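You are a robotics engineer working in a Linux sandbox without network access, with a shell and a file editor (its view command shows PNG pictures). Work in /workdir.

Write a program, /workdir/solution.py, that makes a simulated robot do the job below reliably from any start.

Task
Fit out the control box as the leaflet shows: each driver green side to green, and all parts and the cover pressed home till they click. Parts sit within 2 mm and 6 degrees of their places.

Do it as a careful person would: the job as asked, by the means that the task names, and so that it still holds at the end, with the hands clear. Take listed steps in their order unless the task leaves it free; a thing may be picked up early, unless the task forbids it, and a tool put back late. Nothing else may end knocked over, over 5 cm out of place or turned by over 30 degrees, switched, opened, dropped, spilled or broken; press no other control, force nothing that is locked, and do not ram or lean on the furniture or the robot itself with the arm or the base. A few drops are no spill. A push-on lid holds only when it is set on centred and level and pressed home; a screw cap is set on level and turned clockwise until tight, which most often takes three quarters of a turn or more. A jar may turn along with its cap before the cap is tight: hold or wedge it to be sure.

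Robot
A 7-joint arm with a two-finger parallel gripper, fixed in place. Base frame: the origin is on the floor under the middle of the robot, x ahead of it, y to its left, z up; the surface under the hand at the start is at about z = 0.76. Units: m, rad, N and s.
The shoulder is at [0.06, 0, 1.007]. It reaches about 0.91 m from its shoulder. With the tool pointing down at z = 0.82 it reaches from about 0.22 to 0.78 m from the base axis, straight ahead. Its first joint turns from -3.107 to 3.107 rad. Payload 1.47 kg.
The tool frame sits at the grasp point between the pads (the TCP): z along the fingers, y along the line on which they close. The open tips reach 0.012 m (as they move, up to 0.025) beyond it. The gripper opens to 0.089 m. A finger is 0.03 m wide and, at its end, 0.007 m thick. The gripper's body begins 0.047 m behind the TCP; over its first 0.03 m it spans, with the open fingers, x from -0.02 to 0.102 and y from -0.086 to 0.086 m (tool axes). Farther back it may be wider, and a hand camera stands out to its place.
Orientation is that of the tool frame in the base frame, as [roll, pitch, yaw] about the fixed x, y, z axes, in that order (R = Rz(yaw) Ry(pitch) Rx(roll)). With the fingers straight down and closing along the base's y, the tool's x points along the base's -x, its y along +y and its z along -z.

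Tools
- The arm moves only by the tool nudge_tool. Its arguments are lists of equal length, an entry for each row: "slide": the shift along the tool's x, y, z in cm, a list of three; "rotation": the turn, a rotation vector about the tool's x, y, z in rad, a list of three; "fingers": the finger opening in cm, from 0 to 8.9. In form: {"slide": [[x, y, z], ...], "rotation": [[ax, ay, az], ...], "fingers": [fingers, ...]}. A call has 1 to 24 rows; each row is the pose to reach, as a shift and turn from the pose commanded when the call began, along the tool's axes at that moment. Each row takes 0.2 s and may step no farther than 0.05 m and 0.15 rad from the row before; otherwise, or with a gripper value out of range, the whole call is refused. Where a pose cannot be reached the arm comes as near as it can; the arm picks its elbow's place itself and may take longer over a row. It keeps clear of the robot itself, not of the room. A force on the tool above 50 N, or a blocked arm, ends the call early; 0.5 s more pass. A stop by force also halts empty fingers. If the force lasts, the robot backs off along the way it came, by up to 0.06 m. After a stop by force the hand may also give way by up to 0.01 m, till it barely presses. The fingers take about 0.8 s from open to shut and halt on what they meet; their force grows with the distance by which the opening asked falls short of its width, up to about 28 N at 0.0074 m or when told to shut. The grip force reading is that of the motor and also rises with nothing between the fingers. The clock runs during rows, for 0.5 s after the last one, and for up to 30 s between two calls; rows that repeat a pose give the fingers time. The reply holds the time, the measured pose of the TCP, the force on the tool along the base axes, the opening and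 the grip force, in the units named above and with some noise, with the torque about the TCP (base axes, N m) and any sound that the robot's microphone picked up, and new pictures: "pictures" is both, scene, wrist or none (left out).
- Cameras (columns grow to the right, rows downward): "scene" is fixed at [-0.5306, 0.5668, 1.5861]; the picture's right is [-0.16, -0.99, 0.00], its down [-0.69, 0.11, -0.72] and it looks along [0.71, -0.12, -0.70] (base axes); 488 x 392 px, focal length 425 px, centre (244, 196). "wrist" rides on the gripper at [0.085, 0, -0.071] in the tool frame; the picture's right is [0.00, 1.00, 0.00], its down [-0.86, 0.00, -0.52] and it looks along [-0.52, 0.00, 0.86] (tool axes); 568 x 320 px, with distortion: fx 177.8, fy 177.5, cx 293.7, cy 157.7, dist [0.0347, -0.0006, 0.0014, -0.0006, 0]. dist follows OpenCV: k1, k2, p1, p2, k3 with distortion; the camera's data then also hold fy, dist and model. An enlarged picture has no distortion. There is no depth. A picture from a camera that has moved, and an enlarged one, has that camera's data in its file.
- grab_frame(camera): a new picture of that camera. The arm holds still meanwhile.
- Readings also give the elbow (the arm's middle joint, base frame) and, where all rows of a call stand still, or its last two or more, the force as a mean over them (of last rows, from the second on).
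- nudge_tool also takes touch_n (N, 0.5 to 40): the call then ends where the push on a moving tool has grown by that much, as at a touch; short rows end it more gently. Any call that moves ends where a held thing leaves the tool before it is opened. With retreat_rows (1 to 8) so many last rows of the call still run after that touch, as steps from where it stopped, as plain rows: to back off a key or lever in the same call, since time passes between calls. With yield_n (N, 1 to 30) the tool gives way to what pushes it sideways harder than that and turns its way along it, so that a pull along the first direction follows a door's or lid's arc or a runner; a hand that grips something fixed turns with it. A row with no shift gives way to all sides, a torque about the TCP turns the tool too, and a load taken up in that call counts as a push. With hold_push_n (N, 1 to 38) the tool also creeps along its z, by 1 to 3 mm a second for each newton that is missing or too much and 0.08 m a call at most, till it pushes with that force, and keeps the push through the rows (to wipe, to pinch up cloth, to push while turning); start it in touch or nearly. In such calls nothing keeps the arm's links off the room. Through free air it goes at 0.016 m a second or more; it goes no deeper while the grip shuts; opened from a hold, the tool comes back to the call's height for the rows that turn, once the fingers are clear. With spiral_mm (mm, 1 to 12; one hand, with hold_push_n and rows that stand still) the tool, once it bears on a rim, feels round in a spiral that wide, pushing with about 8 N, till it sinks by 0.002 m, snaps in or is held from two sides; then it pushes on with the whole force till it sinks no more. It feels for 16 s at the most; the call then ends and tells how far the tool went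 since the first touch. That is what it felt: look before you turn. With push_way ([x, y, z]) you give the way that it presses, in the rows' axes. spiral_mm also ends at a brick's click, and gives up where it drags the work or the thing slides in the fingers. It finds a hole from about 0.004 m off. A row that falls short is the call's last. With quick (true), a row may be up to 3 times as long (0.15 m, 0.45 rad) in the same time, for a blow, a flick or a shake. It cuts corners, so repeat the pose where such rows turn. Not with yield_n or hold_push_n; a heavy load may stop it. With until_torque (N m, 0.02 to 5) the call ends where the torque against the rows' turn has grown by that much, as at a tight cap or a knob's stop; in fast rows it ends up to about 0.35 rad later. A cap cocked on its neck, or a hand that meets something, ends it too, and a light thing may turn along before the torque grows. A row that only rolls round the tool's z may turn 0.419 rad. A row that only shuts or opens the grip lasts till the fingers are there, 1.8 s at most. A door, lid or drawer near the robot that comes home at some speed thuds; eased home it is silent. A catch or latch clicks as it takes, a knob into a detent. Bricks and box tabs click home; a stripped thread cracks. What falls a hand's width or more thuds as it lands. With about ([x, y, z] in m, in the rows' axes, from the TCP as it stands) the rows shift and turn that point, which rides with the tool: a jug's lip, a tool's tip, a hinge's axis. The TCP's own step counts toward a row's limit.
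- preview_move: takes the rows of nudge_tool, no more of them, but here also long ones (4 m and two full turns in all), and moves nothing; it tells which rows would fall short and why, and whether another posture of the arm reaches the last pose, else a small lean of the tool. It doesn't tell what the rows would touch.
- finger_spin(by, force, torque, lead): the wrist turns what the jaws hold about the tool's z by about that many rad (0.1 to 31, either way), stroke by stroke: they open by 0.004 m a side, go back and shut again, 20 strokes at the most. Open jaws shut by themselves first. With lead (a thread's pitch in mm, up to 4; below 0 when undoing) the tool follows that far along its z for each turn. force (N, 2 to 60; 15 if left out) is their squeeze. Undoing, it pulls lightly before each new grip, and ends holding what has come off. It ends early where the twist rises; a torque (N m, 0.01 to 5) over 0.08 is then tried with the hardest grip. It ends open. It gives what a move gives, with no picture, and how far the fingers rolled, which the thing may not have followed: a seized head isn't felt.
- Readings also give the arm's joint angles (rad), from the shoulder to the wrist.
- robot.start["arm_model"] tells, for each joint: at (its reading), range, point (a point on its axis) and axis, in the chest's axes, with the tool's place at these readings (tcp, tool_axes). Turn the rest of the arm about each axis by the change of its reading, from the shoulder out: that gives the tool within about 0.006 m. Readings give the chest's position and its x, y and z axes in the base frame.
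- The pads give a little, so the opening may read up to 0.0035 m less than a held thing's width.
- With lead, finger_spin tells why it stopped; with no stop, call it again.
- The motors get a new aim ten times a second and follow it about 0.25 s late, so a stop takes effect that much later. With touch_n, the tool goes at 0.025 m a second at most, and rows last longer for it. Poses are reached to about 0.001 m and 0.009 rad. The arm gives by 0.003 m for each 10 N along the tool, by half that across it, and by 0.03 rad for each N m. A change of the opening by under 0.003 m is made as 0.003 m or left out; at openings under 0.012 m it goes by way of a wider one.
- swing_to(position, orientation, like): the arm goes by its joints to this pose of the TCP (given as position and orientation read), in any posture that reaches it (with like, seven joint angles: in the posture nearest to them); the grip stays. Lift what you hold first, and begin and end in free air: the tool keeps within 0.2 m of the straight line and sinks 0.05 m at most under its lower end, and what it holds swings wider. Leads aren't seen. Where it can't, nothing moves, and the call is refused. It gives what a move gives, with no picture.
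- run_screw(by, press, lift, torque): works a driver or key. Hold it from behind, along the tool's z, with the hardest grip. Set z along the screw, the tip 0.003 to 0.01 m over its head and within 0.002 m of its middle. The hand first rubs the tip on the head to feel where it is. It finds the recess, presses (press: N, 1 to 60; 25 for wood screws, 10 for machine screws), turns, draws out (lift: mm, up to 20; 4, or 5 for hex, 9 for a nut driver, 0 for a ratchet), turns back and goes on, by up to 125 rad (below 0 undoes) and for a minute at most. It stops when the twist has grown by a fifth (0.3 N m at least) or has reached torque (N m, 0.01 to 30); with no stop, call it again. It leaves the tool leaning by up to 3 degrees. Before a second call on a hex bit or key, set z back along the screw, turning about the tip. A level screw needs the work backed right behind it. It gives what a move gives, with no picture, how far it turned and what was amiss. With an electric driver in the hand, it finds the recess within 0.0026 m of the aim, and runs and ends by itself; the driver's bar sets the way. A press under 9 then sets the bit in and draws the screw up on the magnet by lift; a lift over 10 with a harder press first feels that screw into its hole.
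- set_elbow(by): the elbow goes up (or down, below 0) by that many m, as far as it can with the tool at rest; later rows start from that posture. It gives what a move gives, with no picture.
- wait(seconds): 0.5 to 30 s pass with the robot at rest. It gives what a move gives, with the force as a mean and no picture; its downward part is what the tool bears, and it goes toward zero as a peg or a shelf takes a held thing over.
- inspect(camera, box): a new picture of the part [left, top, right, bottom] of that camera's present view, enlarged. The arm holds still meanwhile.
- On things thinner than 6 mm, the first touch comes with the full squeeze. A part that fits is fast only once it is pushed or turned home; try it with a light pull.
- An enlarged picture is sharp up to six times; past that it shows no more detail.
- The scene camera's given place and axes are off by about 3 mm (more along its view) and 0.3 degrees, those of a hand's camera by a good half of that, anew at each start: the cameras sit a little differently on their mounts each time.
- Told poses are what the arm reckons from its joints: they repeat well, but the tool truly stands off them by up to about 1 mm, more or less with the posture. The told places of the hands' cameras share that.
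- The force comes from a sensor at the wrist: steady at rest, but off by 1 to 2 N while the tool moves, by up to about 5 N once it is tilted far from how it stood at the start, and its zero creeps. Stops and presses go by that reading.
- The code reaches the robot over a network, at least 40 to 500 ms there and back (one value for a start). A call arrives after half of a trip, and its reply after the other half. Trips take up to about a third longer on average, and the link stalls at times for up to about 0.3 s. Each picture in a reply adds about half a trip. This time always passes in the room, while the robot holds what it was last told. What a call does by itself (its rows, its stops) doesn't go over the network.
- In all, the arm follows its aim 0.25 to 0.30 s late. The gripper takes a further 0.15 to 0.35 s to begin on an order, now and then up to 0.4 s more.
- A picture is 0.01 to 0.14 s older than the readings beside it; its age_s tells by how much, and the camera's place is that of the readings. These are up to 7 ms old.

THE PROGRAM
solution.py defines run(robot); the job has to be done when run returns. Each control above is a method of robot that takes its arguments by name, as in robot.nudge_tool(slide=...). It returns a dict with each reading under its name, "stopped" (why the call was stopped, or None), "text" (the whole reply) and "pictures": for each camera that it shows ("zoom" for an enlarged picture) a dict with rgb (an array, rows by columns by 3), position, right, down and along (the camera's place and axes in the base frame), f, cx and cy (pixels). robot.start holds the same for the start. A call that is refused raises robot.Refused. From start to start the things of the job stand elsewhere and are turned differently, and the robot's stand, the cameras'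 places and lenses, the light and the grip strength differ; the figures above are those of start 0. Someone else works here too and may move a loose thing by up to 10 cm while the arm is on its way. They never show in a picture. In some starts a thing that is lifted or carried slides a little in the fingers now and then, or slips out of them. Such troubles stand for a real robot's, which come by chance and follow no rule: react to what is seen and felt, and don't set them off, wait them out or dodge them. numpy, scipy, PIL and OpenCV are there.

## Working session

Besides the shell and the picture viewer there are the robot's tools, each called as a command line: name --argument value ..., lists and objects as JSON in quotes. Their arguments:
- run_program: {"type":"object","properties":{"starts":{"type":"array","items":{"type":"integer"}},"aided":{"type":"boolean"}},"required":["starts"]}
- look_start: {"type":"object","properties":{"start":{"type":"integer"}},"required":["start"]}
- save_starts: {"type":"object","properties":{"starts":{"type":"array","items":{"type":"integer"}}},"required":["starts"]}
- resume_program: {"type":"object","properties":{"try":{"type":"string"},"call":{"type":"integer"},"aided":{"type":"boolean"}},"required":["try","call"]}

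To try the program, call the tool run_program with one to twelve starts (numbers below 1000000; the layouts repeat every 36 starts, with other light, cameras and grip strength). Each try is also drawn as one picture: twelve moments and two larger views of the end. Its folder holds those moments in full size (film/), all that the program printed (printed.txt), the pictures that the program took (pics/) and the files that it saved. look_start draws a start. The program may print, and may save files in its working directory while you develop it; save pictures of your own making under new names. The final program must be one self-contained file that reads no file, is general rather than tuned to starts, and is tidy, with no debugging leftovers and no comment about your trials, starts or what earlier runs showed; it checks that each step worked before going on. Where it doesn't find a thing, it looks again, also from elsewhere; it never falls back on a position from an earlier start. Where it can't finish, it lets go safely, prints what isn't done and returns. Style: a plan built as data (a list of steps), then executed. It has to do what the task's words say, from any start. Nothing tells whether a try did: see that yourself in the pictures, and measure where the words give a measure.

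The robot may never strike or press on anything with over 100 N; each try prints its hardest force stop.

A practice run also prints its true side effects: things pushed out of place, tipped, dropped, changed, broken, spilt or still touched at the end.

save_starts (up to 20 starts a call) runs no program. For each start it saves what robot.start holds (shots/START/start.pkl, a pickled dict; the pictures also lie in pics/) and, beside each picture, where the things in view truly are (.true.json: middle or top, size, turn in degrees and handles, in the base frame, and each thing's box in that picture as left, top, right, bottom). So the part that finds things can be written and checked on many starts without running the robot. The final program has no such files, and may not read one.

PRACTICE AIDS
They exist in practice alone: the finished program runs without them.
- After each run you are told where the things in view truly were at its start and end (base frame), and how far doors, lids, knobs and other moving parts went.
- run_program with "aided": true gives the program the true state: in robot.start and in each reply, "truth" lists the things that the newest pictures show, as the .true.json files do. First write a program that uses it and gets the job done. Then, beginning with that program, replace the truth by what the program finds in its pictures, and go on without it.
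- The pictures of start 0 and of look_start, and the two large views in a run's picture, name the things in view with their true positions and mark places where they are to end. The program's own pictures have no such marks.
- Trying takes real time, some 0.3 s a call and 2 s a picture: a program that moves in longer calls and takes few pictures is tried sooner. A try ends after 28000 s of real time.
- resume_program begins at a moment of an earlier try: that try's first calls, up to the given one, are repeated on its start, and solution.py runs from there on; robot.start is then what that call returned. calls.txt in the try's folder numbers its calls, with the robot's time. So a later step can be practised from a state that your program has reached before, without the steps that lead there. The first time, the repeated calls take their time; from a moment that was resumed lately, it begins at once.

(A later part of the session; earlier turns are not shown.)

```bash
cd /workdir && cat src/b_shapes.py && sed -n 70,84p runs/060_start27/calls.txt | cut -c1-400; ls runs/060_start27 runs/060_start27/pics | head -40
```

```text
# ---------------------------------------------------------------- the things
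# A part's origin is the middle of the face that sits on its socket; its pins point along -z.

PIN = 5.5


def driver_shape(colour):
    blocks = [(-7.6, 7.6, -10.15, 10.15, 2.5, 4.1, colour), (-5, 5, -3, 9, 4.1, 7.1, colour)]
    blocks += [(-5, 5, y, y + 1, 7.1, 17.1, colour) for y in np.linspace(-3, 8, 5)]
    for side, strip in ((-1, "green"), (1, "black")):
        blocks += [(side * 5.1, side * 7.6, -10.15, 10.15, *z, strip) for z in ((0, 2.5), (4.1, 4.9))]
        blocks += [(side * 6.03, side * 6.67, y - 0.32, y + 0.32, -PIN, 0, "brass")
                   for y in 2.54 * (np.arange(8) - 3.5)]
    return Shape(blocks, 1.4)


def fuse_shape(colour):
    return Shape([(-1.8, 1.8, -9.25, 9.25, 0, 10.5, colour), (-2.5, 2.5, -9.55, 9.55, 10.5, 12.3, colour)]
                 + [(-0.32, 0.32, side * 2.1, side * 7.25, -PIN, 0, "brass") for side in (-1, 1)], 0.8)


def relay_shape():
    return Shape([(-7.6, 7.6, -11.2, 11.2, 0, 24.9, "blue")]
                 + [(x * 4.1, x * 4.9, y * 3.2, y * 8.1, -PIN, 0, "brass") for x in (-1, 1) for y in (-1, 1)], 0.9)


def box_shape():
    blocks = [(-70, 70, -52.5, 52.5, 0, 14, "black"), (-64.8, 64.8, -47.3, 47.3, 14, 18.3, "board")]
    for side in (-1, 1):
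        blocks += [(side * 64.8, side * 66.9, -49.4, 49.4, 14, 19, "black"),
                   (-64.8, 64.8, side * 47.3, side * 49.4, 14, 19, "black")]
    for x in (-45, -15, 15, 45):
        blocks += [(x - 10.05, x, 12.45, 37.55, 18.3, 27, "green"), (x, x + 10.05, 12.45, 37.55, 18.3, 27, "black")]
    for x, half_x, half_y in ((-45, 3.8, 10.65), (-17, 3.8, 10.65), (16, 8.3, 11.4)):
        blocks.append((x - half_x, x + half_x, -21 - half_y, -21 + half_y, 18.3, 27, "white"))
    return Shape(blocks, 2.5)


def tray_shape():
    nests = [(x, 27.5, 10, 12.6) for x in (-68, -22.7, 22.7, 68)]
    nests += [(-54, -27.5, 8.3, 11.4), (0, -27.5, 3.8, 10.7), (54, -27.5, 3.8, 10.7)]
    return Shape([(-87.5, 87.5, -49.5, 49.5, 0, 5, "pink")]
                 + [(x - a, x + a, y - b, y + b, 5, 12, "pink") for x, y, a, b in nests], 3)


BOX, TRAY = box_shape(), tray_shape()
COVER = Shape([(-70, 70, -52.5, 52.5, 0, 43, "smoke"), (-19.8, 19.8, -19.8, 19.8, 43, 57, "black")], 2.5)
COVER_SEAT = shift(16 * Z)

# Two other things lean over the bench: the leaflet, and the test cradle's clear clamp with its red knob.
LEAFLET = Shape([(-2, 2, -210, 210, 0, 302, "white")], 12)
LEAFLET_LEAN = 0.52
CRADLE = Shape([(-50, 50, -55, 55, 0, 12, "teal"), (-26, 16, 46, 53, 12, 38, "teal")], 2.5)
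KNOB = lattice([-9, -1], [80, 90], [111, 121])
CLAMP = np.r_[lattice([-32, 22], [45, 53], [34]), lattice([-32, 22], [70, 77], [131]),
              lattice([-14, 4], [92, 97], [103, 128])]

# bite: how far above the seat the fingers' corner goes in a grip from the side.
# solid: the share of its outline that its colour fills at the least.
Part = namedtuple("Part", "name shape colour seat keyed bite solid", defaults=[0.6])


def driver(name, shape, colour, x):
    return Part(name, shape, colour, shift([x, 25, 27]), True, 5.0, 0.18)


MOTOR_DRIVER = driver_shape("purple")
PARTS = [
    driver("X driver", MOTOR_DRIVER, "purple", -45),
    driver("Y driver", MOTOR_DRIVER, "purple", -15),
    driver("Z driver", MOTOR_DRIVER, "purple", 15),
    driver("extruder driver", driver_shape("orange"), "orange", 45),
    Part("10 A fuse", fuse_shape("red"), "red", shift([-45, -21, 27]), False, 6.0),
    Part("20 A fuse", fuse_shape("yellow"), "yellow", shift([-17, -21, 27]), False, 6.0),
    Part("bed relay", relay_shape(), "blue", shift([16, -21, 27]), False, 10.0),
]
70 164.7 s inspect
71 165.5 s inspect
72 166.2 s inspect
73 169.6 s nudge_tool
74 170.1 s inspect
75 176.3 s nudge_tool
76 179.3 s nudge_tool
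77 181.1 s nudge_tool
78 182.8 s nudge_tool
79 184.4 s nudge_tool
80 186.2 s nudge_tool
81 188.3 s nudge_tool
82 192.3 s nudge_tool
83 192.8 s inspect
84 193.5 s inspect
runs/060_start27:
calls.txt
data.pkl
film
film.png
log.txt
ov.npy
ov0.png
ov1.png
pics
printed.txt
solution.py

runs/060_start27/pics:
000_scene.json
000_scene.png
000_wrist.json
000_wrist.png
007_zoom.json
007_zoom.png
009_zoom.json
009_zoom.png
013_zoom.json
013_zoom.png
014_zoom.json
014_zoom.png
015_zoom.json
015_zoom.png
016_zoom.json
016_zoom.png
019_zoom.json
019_zoom.png
021_zoom.json
021_zoom.png
022_zoom.json
022_zoom.png
025_zoom.json
025_zoom.png
026_zoom.json
026_zoom.png
```

```bash
cd /workdir && cat src/d_arm.py && cat dev/pics.py dev/zp.py
```

```text
# ---------------------------------------------------------------- the arm

CAMERA = np.array([85.0, 0.0, -71.0])
TIP = np.array([0.0, 0.0, 24.7])
WRIST = np.array([0.0, 0.0, -247.0])
WRIST_OFFSET = 76.0
UPPER_ARM, FOREARM = 297.7, 351.0
REACH = 645.0
PALM_SLOPE = 0.75  # Rays that point farther down in the picture than this meet the hand's body.
FIRM, LIMIT = 34.0, 46.0  # The force that seats what has clicked, and the most that is used to make it click.
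NOTHING = np.zeros((0, 3))


def tool_axes(yaw, tilt=0.0):
    """Fingers down, the camera toward `yaw`; a positive tilt raises the camera."""
    return turn(Z * (yaw + np.pi)) @ turn(Y * tilt) @ np.diag([-1.0, 1, -1, 1])


def tool_at(point, axes, anchor=TIP):
    """The pose with these axes that has a point of the tool at a point of the room."""
    return shift(point - carry(axes, anchor)) @ axes


def tilt_of(pose):
    return np.arccos(np.clip(-pose[2, 2], -1, 1))


def finger_points(opening):
    """Points on the outline of the fingers' ends."""
    tips = lattice(np.linspace(-15, 15, 9), opening / 2 + np.array([0, 3.5, 7]), [TIP[2]])
    backs = [lattice(np.linspace(-15, 15, count), [opening / 2 + thick], [z])
             for z, thick, count in ((14, 8, 7), (0, 15, 3))]
    one = np.concatenate([tips, *backs])
    return np.r_[one, one * [1, -1, 1]]


def swept_points(opening):
    """Points around the space that the fingers' ends pass through as they shut."""
    ys = np.linspace(-1, 1, 13)
    sides = [lattice([-15, 15], ys * (opening / 2 + thick), [z]) for z, thick in ((20, 7.3), (14, 8), (7, 11), (0, 15))]
    return np.concatenate([lattice(np.linspace(-15, 15, 11), ys * (opening / 2 + 7), [TIP[2]]), *sides])


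def fingers_shape(opening):
    half = opening / 2
    return Shape([block for side in (-1, 1) for block in (
        (-15, 15, side * half, side * (half + 7), -30, TIP[2], "black"),
        (-15, 15, side * half, side * (half + 15), -40, 5, "black"))], 50)


def girdle(half_x, half_y, z):
    """Points on a rounded rectangle across the tool."""
    ways = np.array([level(angle) for angle in np.arange(12) * np.pi / 6])
    return np.sign(ways) * np.abs(ways) ** 0.6 * [half_x, half_y, 0] + z * Z


# The hand's outline: its knuckles, the block on its back, the camera, and its body up to the wrist.
BODY_POINTS = np.concatenate([
    lattice([-14, 14], [-42, 42], [-22]), lattice([-8, 8], [-71, 71], [-50]),
    lattice([-60], [-20, 20], [-81, -120]), lattice([76, 110], [-17, 17], [-64, -92]), [[55, 0, -100]],
    girdle(26, 54, -45), girdle(33, 56, -85), girdle(40, 54, -125), girdle(43, 52, -165),
    girdle(48, 48, -205), girdle(62, 62, -245)])


def filled_in(points, span):
    """Points close together on all the short lines between some points."""
    lines = np.concatenate([np.linspace(a, b, 6) for a, b in combinations(points, 2) if np.linalg.norm(a - b) < span])
    return lines[np.unique(lines // 12, axis=0, return_index=True)[1]]


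SKIN = filled_in(np.r_[BODY_POINTS, finger_points(26)], 58)


def glide(start, goal, spin=None, pace=30.0):
    """Poses that take the fingertips straight to the goal, turning by `spin` about the vertical."""
    if spin is None:
        spin = wrap(heading(goal[:3, 1]) - heading(start[:3, 1]))
    rest = turn_vector(inverse(start) @ turn(-spin * Z) @ goal)
    first, last = carry(start, TIP), carry(goal, TIP)
    angle = abs(spin) + np.linalg.norm(rest)
    count = int(max((np.linalg.norm(last - first) + 25 * angle) / pace, angle / 0.125)) + 1
    return [tool_at(first + s * (last - first), turn(s * spin * Z) @ axes_of(start) @ turn(s * rest))
            for s in np.arange(1, count + 1) / count]


class Arm:
    """The robot's controls in mm, with the newest readings."""

    def __init__(self, robot):
        self.robot = robot
        start = robot.start
        model, chest = start["arm_model"], np.array(start["chest axes"])
        self.hinges = 1000 * (start["chest position"] + model["point"] @ chest), model["axis"] @ chest
        self.shoulder = self.hinges[0][1]
        self.opening = 89.0
        self.clicks = 0
        self.read(start)
        self.first_pose, self.first_joints = self.pose, self.joints
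        self.lens = start["pictures"]["wrist"]
        self.camera = inverse(self.pose) @ camera_pose(self.lens)
        self.mount, self.gain = np.eye(4), 1.0

    def read(self, reply):
        self.pose = shift(1000 * np.array(reply["position"]))
        self.pose[:3, :3] = Rotation.from_euler("xyz", reply["orientation"]).as_matrix()
        self.aim = self.pose
        self.tip = carry(self.pose, TIP)
        self.joints = np.array(reply["joint angles"])
        self.width = 1000 * reply["gripper_width"]
        self.force = np.array(reply.get("mean force", reply["contact_force"]))
        self.clicks += bool(re.search("heard:.*(snap|click)", reply["text"]))
        return reply["stopped"]

    def look(self, point=None, size=0.0, others=()):
        """A picture of the wrist camera: all of it, or `size` mm high around a point."""
        half = middle = whole = np.array(self.lens["rgb"].shape[1::-1]) / 2
        if point is not None:
            seen = carry(inverse(self.pose @ self.camera), point)
            slope = np.clip(seen[:2] / max(seen[2], 1), -2, 2)
            bulge = 1 + self.lens["dist"][0] * slope @ slope
            half = whole * np.clip(size * self.lens["f"] / max(seen[2], 1) / (2 * whole[1]), 0.15, 1)
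            middle = (self.lens["cx"], self.lens["cy"]) + self.lens["f"] * bulge * slope
            middle = np.clip(middle, half, 2 * whole - half)
        reply = self.robot.inspect(camera="wrist", box=[int(v) for v in (*(middle - half), *(middle + half))])
        return View(reply["pictures"]["zoom"], self.pose @ self.camera, self.mount, self.gain, others)

    def set_gain(self):
        """Make the bench's wood look as bright as the colour classes expect."""
        view = self.look()
        wood = view.brightness[view.colour("tan") > 0.5]
        if len(wood) > 3000:
            self.gain *= 0.66 / np.median(wood)

    def nudge(self, poses, pressing=False, **options):
        """One call's rows; tells whether a force that was to be expected ended it."""
        steps = [inverse(self.aim) @ pose for pose in poses]
        stopped = self.read(self.robot.nudge_tool(
            slide=[(s[:3, 3] / 10).tolist() for s in steps], rotation=[turn_vector(s).tolist() for s in steps],
            fingers=[self.opening / 10] * len(steps), **options))
        miss = inverse(poses[-1]) @ self.pose
        if stopped and not ((pressing or options) and "force" in stopped):
            raise Trouble(stopped.split(";")[0])
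        if not stopped and max(np.linalg.norm(miss[:3, 3]), 80 * np.linalg.norm(turn_vector(miss))) > 40:
            raise Trouble("the arm fell short")
        # The joints move in small steps, so after a short move the aim is a better guide than the reading.
        if not stopped and np.linalg.norm(miss[:3, 3]) < 1.2 and np.linalg.norm(steps[-1][:3, 3]) < 40:
            self.aim = moved(poses[-1], 0.3 * np.r_[miss[:3, 3], turn_vector(miss)])
        return bool(stopped)

    def follow(self, poses, **options):
        """Go through the poses; tells whether a force that was to be expected ended it."""
        poses = [self.within_reach(pose) for pose in list(poses) + poses[-1:] * 2]
        while poses:
            rows = [row for a, b in zip([self.aim] + poses, poses[:30]) for row in glide(a, b, pace=45)] + poses[30:]
            count = 20 if len(rows) > 24 else 24
            if self.nudge(rows[:count], **options):
                return True
            poses = rows[count:]
        return False

    def move(self, goal, pace=30.0):
        self.follow(glide(self.aim, goal, pace=pace))

    def rise(self, by):
        self.move(shift(by * Z) @ self.aim, pace=15)

    def rise_to(self, height):
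        if self.tip[2] < BENCH + height:
            self.move(shift(Z * (BENCH + height - self.tip[2])) @ self.aim)

    def lift_elbow(self):
        self.read(self.robot.set_elbow(by=0.2))

    def grip(self, opening):
        self.opening = opening
        self.follow([self.aim] * 2)

    def feel(self, goal, force=3.0):
        """Go straight to the goal, slower toward the end; tells whether a touch came first."""
        length = np.linalg.norm(goal[:3, 3] - self.aim[:3, 3])
        near = shift(unit(self.aim[:3, 3] - goal[:3, 3]) * min(length, 7)) @ goal
        return self.follow(glide(self.aim, near, pace=3.5) + glide(near, goal, pace=1.2), touch_n=force)

    def bear_down(self, upright, zero):
        """Push a little harder, with the tool as it stood and no side force; tells whether the force limit ended it."""
        lever, force = self.tip - self.shoulder, self.force - zero
        inward = unit(lever * [1, 1, 0]) * lever[2] / gap(self.tip, self.shoulder) * (force[2] > 2)
        righting = turn_about(carry(self.aim, TIP), 0.5 * turn_vector(upright @ inverse(self.pose)))
        goal = shift((2.5 if force[2] < 38 else 1.2) * (inward - Z) + 0.15 * force * [1, 1, 0]) @ righting @ self.aim
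        stopped = self.follow([goal], pressing=True)
        self.aim = self.pose if stopped else goal
        return stopped

    def press(self, limit, travel, firm=FIRM, balk=LIMIT):
        """Press down from a touch, then ease off. Tells whether it clicked, and how far the tool sank.

        It ends at the force `limit`, or `firm` after a click, or `balk` if nothing gives, or after `travel` mm.
        """
        upright, zero, clicks = self.pose, self.force * [1, 1, 0], self.clicks
        stopped, top = self.bear_down(upright, zero), self.tip[2]
        for _ in range(40):
            sunk = top - self.tip[2]
            most = min(limit, firm if self.clicks > clicks else balk if sunk < 0.55 else limit)
            if stopped or np.linalg.norm(self.force) > most or sunk > travel:
                break
            stopped = self.bear_down(upright, zero)
        sunk = top - self.tip[2]
        self.move(self.pose, pace=10)
        return self.clicks > clicks, sunk

    # ------------------------------------------------------------ reach and posture

    def wrist(self, pose):
        """Where the wrist joint would be, counted from the shoulder, and how far the tool would be twisted on it."""
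        lever = carry(pose, WRIST) - self.shoulder
        x, y, _ = (unit(lever * [1, 1, 0]) - 0.45 * Z) @ pose[:3, :3]
        twist = np.arctan2(y, x)
        return lever - WRIST_OFFSET * pose[:3, :3] @ level(twist), twist

    def within_reach(self, pose):
        """The pose, drawn level toward the robot if the arm is too short for it."""
        lever = self.wrist(pose)[0]
        excess = np.hypot(*lever[:2]) - np.sqrt(max(REACH ** 2 - lever[2] ** 2, 0))
        return shift(-max(excess, 0) * unit(lever * [1, 1, 0])) @ pose

    def kink(self, pose, lever):
        """How far the fingers point from where the wrist turns over: along the forearm's roll axis, or above it."""
        length = np.linalg.norm(lever)
        droop = np.arccos(min((length ** 2 + FOREARM ** 2 - UPPER_ARM ** 2) / (2 * length * FOREARM), 1)) + 0.22
        out, aside, up = pose[:3, 2] @ turn(heading(lever) * Z)[:3, :3]
        return np.hypot(aside, max(np.arcsin(lever[2] / length) - droop - np.arctan2(up, out), 0))

    def strain(self, pose):
        """A cost for stretching or folding the arm and twisting or straightening the wrist; over 100 where it can't be done."""
        lever, twist = self.wrist(pose)
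        slack = REACH - np.linalg.norm(lever)
        return (max(31 - slack, 0) / 12 + 100 * max(3 - slack, 0) + 0.08 * twist ** 2 + 10 * max(abs(twist) - 2.5, 0)
                + 25 * max(0.3 - self.kink(pose, lever), 0) + max(190 - np.linalg.norm(lever), 0) / 5)

    def spin_to(self, goal):
        """The turn about the vertical that reaches the goal without running the wrist into its stop."""
        (here, now), (there, then) = self.wrist(self.pose), self.wrist(goal)
        if abs(now + self.joints[6]) > 4.5:
            now -= 2 * np.pi * np.sign(now)
        return then - now + wrap(heading(there) - heading(here))

    def pose_at(self, joints):
        pose = self.first_pose
        for point, axis, angle in reversed(list(zip(*self.hinges, joints - self.first_joints))):
            pose = turn_about(point, angle * axis) @ pose
        return pose

    def untangle(self):
        """If the shoulder or the wrist has turned over, draw the hand back and up and set them right."""
        base, roll, bend = self.joints[[0, 4, 5]]
        bearing = heading(self.wrist(self.pose)[0])
        if abs(wrap(base - bearing)) < 1.7 and abs(roll) < (1.4 if bend < 0 else 2.7):
            return
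        for reach, height in ((gap(self.tip, self.shoulder) - 30, 100), (430, 300)):
            point = self.shoulder * [1, 1, 0] + reach * level(heading(self.tip - self.shoulder))
            with suppress(Trouble):
                self.move(tool_at(point + Z * max(BENCH + height, self.tip[2]), axes_of(self.pose)))
        usual = np.array([bearing, 0.1, 0, 1.4, 0, 1.64, 0])
        for joints in np.linspace(self.joints, usual, 2 + int(np.abs(usual - self.joints).max() / 0.4))[1:]:
            pose = self.pose_at(joints)
            if self.read(self.robot.swing_to(position=(pose[:3, 3] / 1000).tolist(), like=joints.tolist(),
                                             orientation=Rotation.from_matrix(pose[:3, :3]).as_euler("xyz").tolist())):
                raise Trouble("the arm was stopped")
import sys,cv2,numpy as np
# pics.py run:idx ... -> /tmp/m.png
ims=[]
for a in sys.argv[1:]:
    r,i=a.split(':'); P=np.load('/workdir/runs/%s/ov.npy'%r)
    lo,hi=(i.split('-')*2)[:2]; ims+=list(P[int(lo):int(hi)+1])
ims+=[0*ims[0]]*(-len(ims)%6)
cv2.imwrite('/tmp/m.png',np.concatenate([np.concatenate(ims[i:i+6],1) for i in range(0,len(ims),6)]))
import sys,cv2,json,glob,numpy as np
# zp.py run t0 t1 [stride] -> /tmp/m.png : the program's own pictures between two robot times
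run,t0,t1=sys.argv[1],float(sys.argv[2]),float(sys.argv[3]); st=int(sys.argv[4]) if len(sys.argv)>4 else 1
T={int(l.split()[0]):float(l.split()[1]) for l in open('/workdir/runs/%s/calls.txt'%run)}
ims=[]
for f in sorted(glob.glob('/workdir/runs/%s/pics/*zoom.png'%run),key=lambda f:int(f.split('/')[-1].split('_')[0])):
    n=int(f.split('/')[-1].split('_')[0]); t=T.get(n-1,-1)
    if t0<=t<=t1:
        im=cv2.resize(cv2.imread(f),(256,144),interpolation=cv2.INTER_AREA)
        for c,w in (((0,0,0),3),((255,255,255),1)): cv2.putText(im,'%d %.0fs'%(n,t),(3,13),0,0.42,c,w)
        ims.append(im)
ims=ims[::st][:48]; ims+=[0*ims[0]]*(-len(ims)%6)
cv2.imwrite('/tmp/m.png',np.concatenate([np.concatenate(ims[i:i+6],1) for i in range(0,len(ims),6)]))
```

```bash
cd /workdir && cat src/g_job.py src/z_main.py && python dev/zp.py 060_start27 150 300 2
```

```text
# ---------------------------------------------------------------- the job

class Job:
    """The steps that the plan is made of."""

    def __init__(self, robot):
        self.arm = Arm(robot)
        self.room = Room(self.arm)
        self.hand = Hand(self.arm, self.room)
        self.drawn = self.closed = False
        self.mishaps = 0

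    def look_round(self):
        self.arm.grip(32)
        self.room.overview()
        self.room.survey()
        self.room.measure_box()
        self.hand.choose_stage()
        self.room.stale, self.mishaps = False, 0

    def recover(self):
        """Free the hand after a mishap, and look round again if things may have moved."""
        self.hand.recover()
        self.mishaps += 1
        if self.hand.stage is not None and (self.room.stale or self.mishaps > 3):
            self.look_round()

    def draw_box_near(self):
        """If a socket is too far to be reached from straight above, slide the box a little by its nearest one."""
        arm, room, hand = self.arm, self.room, self.hand
        box = room.poses[BOX]
        farthest = max((carry(box, part.seat[:3, 3]) for part in PARTS), key=lambda seat: gap(seat, arm.shoulder))
        short = gap(farthest, arm.shoulder) - 690
        if short < 8 or self.drawn:
            return
        grasps = []
        for part, sign in product(PARTS[:4], (1, -1)):
            seat = box @ part.seat
            cheeks = carry(seat, [lattice([-8, 0, 8], [side * 12.55], [-5, -1]) for side in (-1, 1)])
            grasp = Grasp(seat @ tool_at(-6 * Z, grip_axes(sign * Y)), 32, 25.1, cheeks)
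            grasps.append((grasp, abs(part.seat[0, 3]) / 30))
        hand.take_from_above(hand.choose(grasps)[0], BOX, box)
        pull, self.drawn = shift(min(short, 40) * unit((arm.shoulder - farthest) * [1, 1, 0])), True
        try:
            arm.follow(glide(arm.aim, pull @ arm.aim, pace=3), touch_n=15)
        finally:
            hand.let_go()
        hand.start_afresh()
        room.locate(BOX)
        room.survey()

    # ------------------------------------------------------------ the parts

    def box_view(self, point, size=115):
        """A picture of the box around a point of it, past the fingers and the part that they hold."""
        arm, room, hand = self.arm, self.room, self.hand
        others = [(fingers_shape(hand.grasp.width), arm.pose)] + room.parts()
        if room.carried is not COVER:
            others.append((room.carried, arm.pose @ hand.held))
        return arm.look(carry(room.poses[BOX], point), size, others)

    def see_box(self, views, least=0.22):
        """Measure the box with the hand turned as it will work, so that the camera's errors cancel."""
        boxes = [self.room.poses[BOX] @ shift(3 * way) for way in AROUND]
        boxes = [fit(BOX, box, views, (3, 2, 1.2, 0.8, 0.6), (20, 20, 1, 0.002, 0.002, 0.5)) for box in boxes]
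        box = max(boxes, key=lambda pose: support(BOX, pose, views, 1))
        if support(BOX, box, views, 1) < least:
            return False
        self.room.poses[BOX] = box
        return True

    def tool_over(self, seat, offset):
        """The tool's pose that has the held thing at an offset from its seat in the box."""
        return self.room.poses[BOX] @ seat @ shift(offset) @ inverse(self.hand.held)

    def line_up(self, part):
        """Bring the held part over its socket; gives its seat, turned as suits the hand."""
        arm, room, hand = self.arm, self.room, self.hand
        seats = [part.seat] if part.keyed else [part.seat @ flip for flip in FLIPS]
        tools = [self.tool_over(seat, 0 * Z) for seat in seats]
        seat = seats[room.best(tools, [hand.seat_cost(tool) for tool in tools])]
        middle = 0.7 * seat[:3, 3]
        for _ in range(2):
            above = self.tool_over(seat, (PIN + 36) * Z)
            back = [shift(-way * above[:3, 0]) @ above for way in (30, 15, 0)]
            room.travel(back[room.best(back, [0, 1, 2])])
            hand.see_held()
            view = self.box_view(middle)
            if self.see_box([view]):
                break
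            room.locate(BOX)
        arm.move(self.tool_over(seat, (PIN + 30) * Z), pace=15)
        arm.move(self.tool_over(seat, (PIN + 12) * Z), pace=10)
        if not self.see_box([view, self.box_view(middle)]):
            raise Trouble("the box is not where it was seen")
        return seat

    def touch_off(self, part, seat):
        """Touch the socket's rim with the pins: that tells how far they are from the camera."""
        arm, hand = self.arm, self.hand
        hand.see_held()
        arm.move(self.tool_over(seat, [0, 2.7, PIN + 5]), pace=10)
        if not arm.feel(self.tool_over(seat, [0, 2.7, PIN - 4]), 2.5):
            raise Trouble("the pins missed the socket")
        eye, pose = hand.see_held(), arm.pose @ hand.held
        sight = unit(carry(pose, -PIN * Z) - eye)
        height = part.shape.lowest(inverse(self.room.poses[BOX] @ seat) @ pose) - 0.3
        hand.held = inverse(arm.pose) @ shift(-sight * height / sight[2]) @ pose
        arm.rise(3)

    def plug_in(self, part):
        """Put the held part's pins in their slots, push and let go; tells whether it clicked."""
        arm, hand = self.arm, self.hand
        seat = self.line_up(part)
        for aside in (0, 0, 1.1, -1.1, 2.2, -2.2):
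            self.touch_off(part, seat)
            arm.move(self.tool_over(seat, [aside, 0, PIN + 2]))
            arm.feel(self.tool_over(seat, [aside, 0, PIN - 4]), 4)
            clicked, sunk = arm.press(40, PIN + 2, firm=0, balk=20)
            if clicked or sunk > 1.3:
                hand.let_go()
                return clicked
            arm.rise(8)
        raise Trouble("the pins won't go in")

    def press_home(self, part, force):
        """Press on a part that stands in its socket with the shut fingertips; tells whether it is home."""
        arm, room = self.arm, self.room
        seat = room.poses[BOX] @ part.seat
        top = carry(seat, [0, 3 * part.keyed, part.shape.hi[:, 2].max()])
        tools = [tool_at(top, tool_axes(heading(seat[:3, 0])) @ flip) for flip in FLIPS]
        tool = tools[room.best(tools, [-(t[:3, 0] @ arm.pose[:3, 0]) for t in tools])]
        room.travel(shift(16 * Z) @ tool)
        arm.grip(0)
        home = False
        if arm.feel(shift(-3 * Z) @ tool) and arm.tip[2] < top[2] + PIN + 4:
            home = arm.press(force, PIN)[0] or abs(arm.tip[2] - top[2] + 0.6) < 1.4
        arm.rise(30)
        arm.grip(30)
        return home

    def sits(self, part):
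        """Whether a picture shows the part on its socket."""
        arm = self.arm
        seat = self.room.poses[BOX] @ part.seat
        view = arm.look(carry(seat, part.shape.middle), 55, [(fingers_shape(arm.width), arm.pose)] + self.room.parts())
        return colour_shares(part.shape, seat, view, part.colour)[0] > 0.5

    def fit_part(self, part):
        room, hand = self.room, self.hand
        pose = hand.find(part)
        off = inverse(room.poses[BOX] @ part.seat) @ pose
        seen, clicked = gap(off[:3, 3], 0) < 2 and off[2, 3] < 4 and min(off[2, 2], abs(off[0, 0])) > 0.99, False
        if not seen:
            hand.take_upright(part, pose)
            clicked = self.plug_in(part)
        hand.last_seen = carry(room.poses[BOX] @ part.seat, part.shape.middle)
        # A part clicks before it is quite down, so each one is pressed from above. Two of three signs must agree.
        if sum((clicked or seen, self.press_home(part, FIRM if clicked else LIMIT), self.sits(part))) < 2:
            room.stale = True
            raise Trouble(f"the {part.name} is not home")
        room.fitted.append(part)
        hand.start_afresh()
        self.mishaps = 0

    # ------------------------------------------------------------ the cover

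    def fan_grasp(self, pose):
        """The best way to take the cover by its fan, with the fingertips on its top."""
        room, grasps, costs = self.room, [], []
        for quarter, lean in product(range(4), np.arange(-4, 5) * 0.12):
            side = turn(quarter * np.pi / 2 * Z)
            grip = side @ tool_at(44.6 * Z, grip_axes(Y, lean), TIP + 15 * np.sign(lean) * X)
            cheeks = carry(pose @ side, [lattice([-12, 0, 12], [y], [47, 50, 54]) for y in (-20, 20)])
            ends = [room.poses[BOX] @ COVER_SEAT @ shift(50 * Z) @ flip @ grip for flip in FLIPS]
            grasps.append(Grasp(pose @ grip, 54, 40, cheeks))
            costs.append(min(map(self.arm.strain, ends)) + 15 * abs(lean) + 10 * abs((pose @ grip)[2, 1])
                         + 2 * sum(np.allclose(pose @ grip, tool, atol=0.1, rtol=0.01) for tool in self.hand.failed))
        return grasps[room.best([grasp.tool for grasp in grasps], costs)]

    def hold_over_box(self):
        """Bring the held cover over the box; gives its seat, turned as suits the hand."""
        seats = [COVER_SEAT @ flip for flip in FLIPS]
        tools = [self.tool_over(seat, 50 * Z) for seat in seats]
        best = self.room.best(tools, [0, 0])
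        self.room.travel(tools[best])
        self.hand.see_held()
        return seats[best]

    def box_stayed(self):
        """Whether the box, seen dimly through the held cover, still stands where it was measured."""
        box = self.room.poses[BOX]
        seen = self.see_box([self.box_view(BOX.middle, 170)], 0.09) and gap(self.room.poses[BOX][:3, 3], box[:3, 3]) < 4
        self.room.poses[BOX] = box
        return seen

    def close_box(self):
        arm, room, hand = self.arm, self.room, self.hand
        if self.closed:
            return
        pose = room.locate(COVER)
        hand.take_from_above(self.fan_grasp(pose), COVER, pose, 3)
        arm.rise(20 if pose[2, 3] < BENCH + 3 else 55)
        seat = self.hold_over_box()
        if not self.box_stayed():
            room.locate(BOX)
            seat = self.hold_over_box()
        for aside in AROUND:
            arm.move(self.tool_over(seat, 1.5 * aside + 10 * Z), pace=8)
            hand.see_held()
            arm.move(self.tool_over(seat, 1.5 * aside + 8 * Z))
            clicks = arm.clicks
            if not arm.feel(self.tool_over(seat, 1.5 * aside - 6 * Z)):
                raise Trouble("the cover missed the box")
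            arm.press(LIMIT, 8)
            self.closed = arm.clicks > clicks
            if self.closed:
                hand.let_go()
                return
        raise Trouble("the cover won't click")

    def withdraw(self):
        self.arm.rise_to(150)


# ---------------------------------------------------------------- the plan

Step = namedtuple("Step", "name action arguments tries")

PLAN = [
    Step("look the bench over", Job.look_round, (), 3),
    Step("bring the box within reach", Job.draw_box_near, (), 3),
    *[Step(f"fit the {part.name}", Job.fit_part, (part,), 20) for part in PARTS],
    Step("put on the cover", Job.close_box, (), 8),
    Step("take the hand away", Job.withdraw, (), 2),
]


def succeeds(action, robot, tries):
    """Try an action until it goes through; tells whether it did."""
    for _ in range(tries):
        try:
            action()
            return True
        except (Trouble, ValueError, robot.Refused) as trouble:
            print(f"  {trouble}")
    return False


def run(robot):
    job = Job(robot)
    for index, step in enumerate(PLAN):
        print(step.name)
        for _ in range(step.tries):
            if succeeds(lambda: step.action(job, *step.arguments), robot, 1):
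                break
            succeeds(job.recover, robot, 4)
        else:
            succeeds(job.withdraw, robot, 2)
            print("Not done:", "; ".join(left.name for left in PLAN[index:-1]))
            return
    print("The control box is fitted out and closed.")
```

```bash
cd /workdir && cat src/e_room.py
```

```text
# ---------------------------------------------------------------- the bench and what is on it

def bench_grid(edge, pitch, height, depths):
    """Points on the stretch of bench where the things of the job may lie."""
    return carry(edge, sheet(np.arange(*depths, pitch), np.arange(-800, 800, pitch), height))


class Room:
    """What is known of the bench, and how to move over it without touching anything."""

    def __init__(self, arm):
        self.arm = arm
        self.edge = shift([460, 0, BENCH])  # Only where the camera first looks for it.
        self.poses = {}
        self.overhangs = {}
        self.fitted = []
        self.views = []
        self.details = []
        self.emptied = []
        self.doubted = []
        self.carried, self.load = None, NOTHING
        self.stale = False

    def parts(self):
        """The parts in the box, as (shape, pose) pairs."""
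        return [(part.shape, self.poses[BOX] @ part.seat) for part in self.fitted]

    def things(self):
        return [thing for thing in self.poses.items() if thing[0] is not self.carried] + self.parts()

    def relief(self, middle):
        """A function for the height of what stands under points near a place, or within a margin of them."""
        heights = surface(self.things(), (middle + square(241, 1)).reshape(-1, 3)).reshape(241, 241)
        grown = [cv2.dilate(heights, np.ones((size, size))) for size in (1, 3, 5, 7)]

        def ground(points, margin=1):
            cells = np.clip(points - middle + 120.5, 0, 240).astype(int)
            return grown[margin][cells[..., 0], cells[..., 1]]
        return ground

    def refit(self, shape, views):
        """Make a big thing's pose better with close pictures of a piece of it."""
        poses = self.poses[shape], fit(shape, self.poses[shape], views, (3, 2, 1.5, 1), (2, 2, 0.01, 1e-4, 1e-4, 0.02))
        self.poses[shape] = max(poses, key=lambda pose: support(shape, pose, views, 1))

    def remember(self, view, more=()):
        """Note which of a picture's rays end on the bench or on a known thing."""
        view.clear = cv2.erode(cv2.medianBlur(view.colour("ground"), 3), np.ones((2, 2)))
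        for shape, pose in [*self.things(), *more]:
            if shape is not TRAY:
                view.clear = np.maximum(view.clear, view.outline(shape, pose))
        view.clear[int(max(view.centre[1] + PALM_SLOPE * view.focal, 0)):] = 0
        view.maps.clear()
        return view

    def doubt(self, points, views, margin):
        """For each row of points, how many were never seen to be clear."""
        height = np.maximum(points[..., 2:] - BENCH - margin, 0)
        clear = (self.depth(points) < 12) | (height[..., 0] > 290)
        for view, share in product(views, (0, 0.5, 1)):
            column = points * [1, 1, 0] + Z * (BENCH + share * height)
            clear = np.maximum(clear, view.sample(view.clear, column))
        return np.clip(1.6 - 2 * clear, 0, 1).sum(1)

    def risk(self, points, views, margin):
        """For each row of points, how many are in doubt or come near a known thing."""
        flat = points.reshape(-1, 3)
        near = np.zeros(len(flat))
        for shape, pose in self.things():
            local = carry(inverse(pose), flat)
            close = np.linalg.norm(local - shape.middle, axis=1) < shape.radius + margin
            near[close] = np.maximum(near[close], np.clip(1.5 - 1.5 * shape.distance(local[close]) / margin, 0, 2))
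        return 2 * near.reshape(points.shape[:2]).sum(1) + self.doubt(points, views, margin)

    def depth(self, points):
        """How far the points lie behind the bench's front edge."""
        return carry(inverse(self.edge), points)[..., 0]

    def overhang_risk(self, poses):
        """A cost for each pose in which the hand, or what it holds, comes near something that leans over the bench."""
        points, risks = np.r_[SKIN, self.load].T, np.zeros(len(poses))
        for sides, (k, pose) in product(self.overhangs.values(), enumerate(poses)):
            local = sides @ pose
            clearance = (local[:, :3] @ points + local[:, 3:]).max(0).min()
            risks[k] += 16 * max(1 - clearance / 12, 0) ** 2
        return risks

    def body_risk(self, poses, extra=NOTHING):
        points = np.array([carry(pose, np.r_[BODY_POINTS, self.load, extra]) for pose in poses])
        return 2 * self.risk(points, self.views, 8) + self.overhang_risk(poses)

    def sidestep(self, pose):
        """The pose itself if nothing overhangs it, or else one beside it from which the hand can rise."""
        def way(step):
            return [shift(s) @ pose for s in (0.3 * step, 0.6 * step, *(step + Z * rise for rise in range(0, 200, 25)))]

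        risks = self.overhang_risk(way(0 * Z))
        if risks.max() < risks[0] + 0.5:
            return pose
        steps = [length * (level(a) + 0.4 * Z) for length in (15, 30, 50, 80) for a in np.arange(12) * np.pi / 6]
        return shift(min(steps, key=lambda step: gap(step, 0) / 40 + self.body_risk(way(step)).sum())) @ pose

    def come_out(self):
        """Bring the hand out from under whatever overhangs it."""
        beside = self.sidestep(self.arm.aim)
        if beside is not self.arm.aim:
            self.arm.move(beside, pace=15)

    def best(self, poses, costs, extra=NOTHING):
        """The index of the pose that is easiest to reach and least likely to touch anything."""
        strains = np.array([self.arm.strain(pose) for pose in poses])
        if strains.min() > 100:
            raise NoRoom("out of reach")
        return (costs + np.where(strains > 100, np.inf, strains) + self.body_risk(poses, extra)).argmin()

    def aloft(self, pose, heights, leeway, upright):
        """The pose shifted toward a lane behind the edge, and raised; if asked, with the fingers down.

        The first of two heights holds up to the lane, the second farther back.
        """
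        tip = carry(pose, TIP)
        tip += np.clip(125 - self.depth(tip), *leeway) * self.edge[:3, 0]
        tip[2] = max(tip[2], BENCH + np.interp(self.depth(tip), (130, 200), heights))
        return tool_at(tip, turn(upright * turn_onto(pose[:3, 2], -Z)) @ axes_of(pose))

    def exposure(self, way):
        """A cost for the chance that a load which slips on a way bounces over the bench's edge."""
        tips = np.array([carry(pose, TIP) for pose in way])
        return 50 * np.exp(-2 * self.depth(tips) / np.clip(tips[:, 2] - BENCH, 10, 65)).mean() * bool(self.carried)

    def route(self, up, over, spin, back, early, extra):
        """A way from one raised pose to another that climbs only where it must, and the cost of its climbing.

        It bends by `back` toward the robot, and makes the share `early` of its turn in its first half.
        """
        def raised(pose, lift):
            return self.arm.within_reach(shift(lift * Z) @ pose)

        blend = [up] + glide(up, over, spin)
        middle = (carry(up, TIP) + carry(over, TIP)) / 2 - back * self.edge[:3, 0]
        via = tool_at(middle, axes_of(blend[int(early * (len(blend) - 1))]))
        first = wrap(heading(via[:3, 1]) - heading(up[:3, 1]) - early * spin) + early * spin
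        way, lifts = [up] + glide(up, via, first) + glide(via, over, spin - first), np.arange(0, 280, 25)
        levels = np.zeros(len(way), int)
        for k in np.flatnonzero(self.body_risk([raised(pose, 0) for pose in way], extra) > 0.3):
            levels[k] = (self.body_risk([raised(way[k], lift) for lift in lifts], extra) + lifts / 80).argmin()
        apart = np.abs(np.arange(len(way)) - np.arange(len(way))[:, None])
        lifts = lifts[(levels - np.maximum(apart - 1, 0)).max(1)]
        return list(map(raised, way, lifts)), lifts.mean() / (20 if self.carried else 50)

    def sink(self, goal):
        """Come down to the goal warily, since somebody may have put a thing there."""
        tilting = abs(tilt_of(goal) - tilt_of(self.arm.pose)) > 0.2
        if self.arm.follow(glide(self.arm.aim, goal, pace=10), touch_n=12 if tilting else 6):
            self.stale = True
            self.arm.rise(20)
            raise Trouble("something is in the way")

    def travel(self, goal):
        """Go to the goal, from the side if something overhangs it."""
        self.come_out()
        self.arm.untangle()
        beside = self.sidestep(goal)
        self.cross(beside)
        if beside is not goal:
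            self.sink(goal)

    def cross(self, goal):
        """Go to the goal by the lowest way that is clear; a load is kept low and off the edge, in case it slips."""
        arm = self.arm
        extra = lattice([-16, 16], np.array([-1, 1]) * (arm.width / 2 + 10), [TIP[2] + 6])
        hang = carry(goal, TIP)[2] - carry(goal, np.r_[extra, self.load])[:, 2].min()
        far, spin = gap(arm.tip, carry(goal, TIP)) > 70, arm.spin_to(goal)
        # Turning while the hand leans much can turn the wrist over.
        hazard = 6 * max(tilt_of(arm.pose) - 0.3, tilt_of(goal) - 0.3, 0) * min(abs(spin) + far, 1.5)
        leeways, clearances = {(0, 0): 0}, [(70, 70) if far else (14, 14)]
        if far and self.carried:
            leeways, clearances = {(0, 75): 0, (-80, 75): 0.3, (-160, 75): 0.5, (0, 0): 0.5}, [(22, 40), (40, 40)]
        ways = product((0,) if self.carried else (0, 120), (0.5, 0, 1), leeways, {0, hazard > 0.3}, clearances)
        least = np.inf
        for cost, (back, early, leeway, upright, clearance) in sorted(
                (0.02 * w[0] + 0.3 * (w[1] != 0.5) + leeways[w[2]] - hazard * w[3] + w[4][0] / 25, w) for w in ways):
            if cost < least - 0.2:
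                ends = [self.aloft(pose, hang + np.array(clearance), leeway, upright) for pose in (arm.aim, goal)]
                way, climb = self.route(*ends, spin, back, early, extra)
                up, over = (tool_at(carry(way[k], TIP), axes_of(pose)) for k, pose in ((0, arm.aim), (-1, goal)))
                way = glide(arm.aim, up, pace=20) + glide(up, way[0]) + way[1:-1] + glide(way[-1], over)
                descent = glide(over, goal, pace=20)
                twist = max(abs(arm.wrist(pose)[1]) for pose in way)
                cost += climb + self.exposure(way) + 10 * max(twist - 2.9, 0)
                cost += self.body_risk(way + descent, extra).sum()
                if cost < least:
                    least, chosen = cost, way + [pose for pose in descent if carry(pose, TIP)[2] > BENCH + hang + 60]
        if chosen[-1][2, 3] - goal[2, 3] < 8:
            arm.follow(chosen + glide(chosen[-1], goal, pace=20))
        else:
            arm.follow(chosen)
            self.sink(goal)

    def stand_over(self, point, offsets, yaw=None, spins=np.arange(-4, 5) / 2, tilt=0.0, unlike=None):
        """Go to where a point lies at one of some offsets in the tool's frame, to see it unlike from another eye."""
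        bearing = heading(point - self.arm.shoulder)
        yaw = bearing if yaw is None else yaw
        poses, costs = [], []
        for offset, spin, lean, rise in product(offsets, spins, (0, 0.15, 0.3, 0.45, 0.6), (0, 40, 90)):
            axes = turn(-lean * level(bearing + np.pi / 2)) @ tool_axes(yaw + spin, tilt)
            poses.append(tool_at(point, axes, offset + Z * rise))
            costs.append(abs(spin) + 2 * lean + rise / 20)
            if unlike is not None:
                apart = np.linalg.norm(unit(carry(poses[-1], CAMERA) - point) - unit(unlike - point))
                costs[-1] += 20 * max(0.5 - apart, 0)
        fingers = finger_points(self.arm.width)[::4]
        pose = poses[self.best(poses, costs, fingers)]
        if self.body_risk([pose], fingers)[0] > 10:
            raise NoRoom("the hand has no room to look")
        self.travel(pose)

    # ------------------------------------------------------------ the big things

    def make_out(self, view):
        """Find the big things, roughly, in a wide picture; tells whether it shows them."""
        grid, found = bench_grid(self.edge, 4, 0, (40, 330)), {}
        for shape in (BOX, COVER, TRAY):
            poses = [fit(shape, pose, [view], (8, 6, 4, 3), FLAT) for pose in standing_poses(shape, view, grid, 5)]
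            found[shape] = max(poses, key=lambda p: support(shape, p, [view], 3) + colour_score(shape, p, view) / 5e4)
        if support(BOX, found[BOX], [view], 3) < 0.1:
            return False
        if self.fitted and found[BOX][:3, 0] @ self.poses[BOX][:3, 0] < 0:
            found[BOX] = found[BOX] @ FLIPS[1]
        self.poses = found
        self.views = [self.remember(view)]
        return True

    def note_overhang(self, shape, corners):
        """Keep the hand off a solid with these corners, and far enough below it to lift a part."""
        self.overhangs[shape] = np.unique(ConvexHull(np.r_[corners, corners - 40 * Z]).equations.round(4), axis=0)

    def find_leaflet(self, view):
        poses = [fit(LEAFLET, pose, [view], (20, 14, 9, 6, 4), FLAT, level=True)
                 for pose in leaflet_poses(view, bench_grid(self.edge, 12, 0, (0, 160)))]
        pose = max(poses, key=lambda p: support(LEAFLET, p, [view], 4))
        end = min(carry(pose, [[0, -170, 100], [0, 170, 100]]), key=lambda point: gap(point, view.eye))
        views = [view, self.arm.look(end, 300)]
        pose = fit(LEAFLET, pose, views, (8, 5, 3, 2), FLAT, level=True)
        if support(LEAFLET, pose, views, 3) > 0.1:
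            self.note_overhang(LEAFLET, carry(pose, LEAFLET.corners))

    def find_clamp(self, view):
        pose = standing_poses(CRADLE, view, bench_grid(self.edge, 4, 0, (100, 560)), 1)[0]
        views = [self.arm.look(pose[:3, 3] + 40 * Z, 260)]
        poses = [fit(CRADLE, pose @ turn(quarter * np.pi / 2 * Z), views, (14, 10, 6, 4, 3, 2), FLAT)
                 for quarter in range(4)]
        pose = max(poses, key=lambda p: support(CRADLE, p, views, 2)
                   + 0.2 * views[0].sample(views[0].colour("red"), carry(p, KNOB)[None]).mean())
        if support(CRADLE, pose, views, 2) > 0.1:
            self.note_overhang(CRADLE, carry(pose, CLAMP))

    def look_down(self, aside):
        """A picture from high above, aimed to have the bench's front edge just past the fingers."""
        arm = self.arm
        bearing, reach = heading(self.edge[:3, 0]) + aside, gap(self.edge[:3, 3], 0) + 130
        axes = tool_axes(bearing, 0.4 + max(reach - 590, 0) / 600)
        goal = tool_at(np.clip(reach, 470, 590) * level(bearing) + Z * (BENCH + 520), axes, CAMERA)
        arm.rise_to(300)
        arm.follow(glide(arm.aim, goal, arm.spin_to(goal)))
        arm.lift_elbow()
        arm.set_gain()
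        return arm.look()

    def overview(self):
        """Look at the bench until its edge shows where it was aimed at, if need be also from both sides."""
        self.arm.untangle()
        for aside in (0, 0, 0, 0.5, -0.5):
            view, aimed = self.look_down(aside), self.edge
            edge, contrast = front_edge(view)
            if contrast > 0.1:
                self.edge = edge
                if (aside or gap(edge[:3, 3], aimed[:3, 3]) < 30) and self.make_out(view):
                    self.find_leaflet(view)
                    self.find_clamp(view)
                    return
        raise Trouble("the control box is nowhere to be seen")

    def measure_box(self):
        """Fit the box from three sides, which also tells how the camera sits on the hand."""
        arm, middle = self.arm, carry(self.poses[BOX], BOX.middle)
        views = []
        for spin, tilt in ((0.9, 0), (0, 0.3), (-0.9, 0)):
            self.stand_over(middle, [(35, 0, 115)], heading(middle) + spin, (0, -0.3, 0.3, -0.6, 0.6), tilt)
            views.append(arm.look(middle, 165, self.parts()))
            self.views.append(self.remember(arm.look()))
        pose, mount = calibrate(BOX, self.poses[BOX], views)
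        if min(support(BOX, pose, [view], 1) for view in views) < 0.2:
            raise Trouble("the box is not where it was seen")
        self.poses[BOX], arm.mount = pose, mount
        for view in self.views + self.details:
            view.pose = view.told @ mount
        trays = [fit(TRAY, self.poses[TRAY] @ flip, self.details, (5, 3, 2, 1.5), FLAT) for flip in FLIPS]
        self.poses[TRAY] = max(trays, key=lambda tray: support(TRAY, tray, self.details, 1.5))

    def locate(self, shape):
        """Find the box or the cover anew, since somebody may have moved it."""
        arm, near = self.arm, self.poses[shape][:3, 3] * [1, 1, 0] + Z * BENCH
        aside = np.array([60, 0, 30]) * (self.carried is COVER)
        self.stand_over(near, [aside + (45, 0, 250)])
        view = arm.look(near, 380)
        poses = [shift(near) @ turn(heading(self.poses[shape][:3, 0]) * Z)]
        poses += standing_poses(shape, view, near + square(64, 4), 2)
        poses = [fit(shape, pose, [view], (6, 4, 3, 2), FLAT) for pose in poses]
        pose = max(poses, key=lambda p: colour_score(shape, p, view))
        middle, views = carry(pose, shape.middle), []
        self.poses[shape] = pose
        for offset in ((70, 0, 130), (0, 30, 140)):
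            self.stand_over(middle, [aside + offset])
            views.append(arm.look(middle, 200, self.parts() * (shape is BOX)))
        poses = [fit(shape, pose, views, (4, 3, 2, 1.5, 1), FLAT)]
        if shape is COVER and min(gap(place, self.poses[BOX][:3, 3]) for place in (near, middle)) < 160:
            poses += perched_poses(views, middle)
        self.poses[shape] = max(poses, key=lambda p: support(shape, p, views, 1.5))
        if support(shape, self.poses[shape], views, 1.5) < 0.15:
            self.stale = True
            raise Trouble("the box or its cover is not where it was seen")
        return self.poses[shape]

    # ------------------------------------------------------------ the loose parts

    def scan(self, spot):
        """Two pictures from above that show the bench from front to back around a spot."""
        self.stand_over(spot, [(-20, 0, 345)], heading(self.edge[:3, 0]), (0,), 0.2)
        self.keep(self.arm.look())
        return [self.arm.look(spot + way * self.edge[:3, 0], 230, self.parts()) for way in (-85, 85)]

    def keep(self, view):
        """Add a wide picture to the first few and the last few."""
        self.views = self.views[:6] + self.views[6:][-3:] + [self.remember(view)]

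    def survey(self, stations=(-60, 230), depths=(170,)):
        """Scan the bench at stations along its edge, counted from the box, and at depths behind the edge."""
        along = carry(inverse(self.edge), self.poses[BOX][:3, 3])[1]
        self.emptied, self.details = [], []
        for depth, station in product(depths, stations):
            spot = carry(self.edge, [depth, along + station, 0])
            if gap(spot, self.arm.shoulder) < 950:
                with suppress(NoRoom):
                    self.details += self.scan(spot)

    def doubts(self, place):
        """How often something near this place has proved not to be the part that was sought."""
        return sum(gap(place, other) < 30 for other in self.doubted)

    def patches(self, colour, views, grid):
        """Patches of a colour as (score, place) pairs, with less weight on those that proved to be something else."""
        found = []
        for view in views:
            for score, place in spots(view, colour, grid):
                rise = surface(self.things(), place[None])[0] + 8 - place[2]
                place = place + (view.eye - place) * rise / (view.eye[2] - place[2])
                found.append((score / (1 + self.doubts(place)), place))
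            view.maps.clear()
        return found

    def sightings(self, colour, near=None):
        """Where a colour shows, the likeliest first: in the survey, or else in a new scan around a point."""
        if near is None:
            found = [(score * np.interp(self.depth(place), (280, 360), (1, 0.4)), place)
                     for score, place in self.patches(colour, self.details, bench_grid(self.edge, 2, 8, (0, 560)))
                     if all(gap(place, other) > 16 for other in self.emptied)]
        else:
            spot = near * [1, 1, 0] + Z * BENCH
            found = self.patches(colour, self.scan(spot), spot + 8 * Z + square(160, 2))
            found = [(score / (50 + gap(place, near)), place) for score, place in found]
        places = []
        for _, place in sorted(found, key=lambda spot: -spot[0]):
            reachable = gap(place, self.arm.shoulder) < 880 and self.depth(place) > 4
            if reachable and all(gap(place, other) > 16 for other in places):
                places.append(place)
        return places

    def close_look(self, colour, near):
        """Two close pictures of a part that should lie near a point, and the point made better.

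        Each further look at a place is from another side, to get out of any glare.
        """
        arm, looks = self.arm, self.doubts(near)
        yaw = heading(near - arm.shoulder) + 1.3 * np.sin(2 * looks)
        self.stand_over(near, [((60, 5, 25)[looks % 3], 0, 100)], yaw)
        self.keep(arm.look())
        found = self.patches(colour, [arm.look(near, 120, self.parts())], near + square(50, 2))
        if not found:
            return None, near
        near = max(found, key=lambda spot: spot[0] / (15 + gap(spot[1], near)))[1]
        first = arm.look(near, 80, self.parts())
        offsets = [(-10, 30, 100), (-10, -30, 100), (45, 85, 95), (45, -85, 95)]
        self.stand_over(near, offsets, heading(arm.pose[:3, 0]), (0, -0.4, 0.4), unlike=first.eye)
        return [first, arm.look(near, 80, self.parts())], near
```

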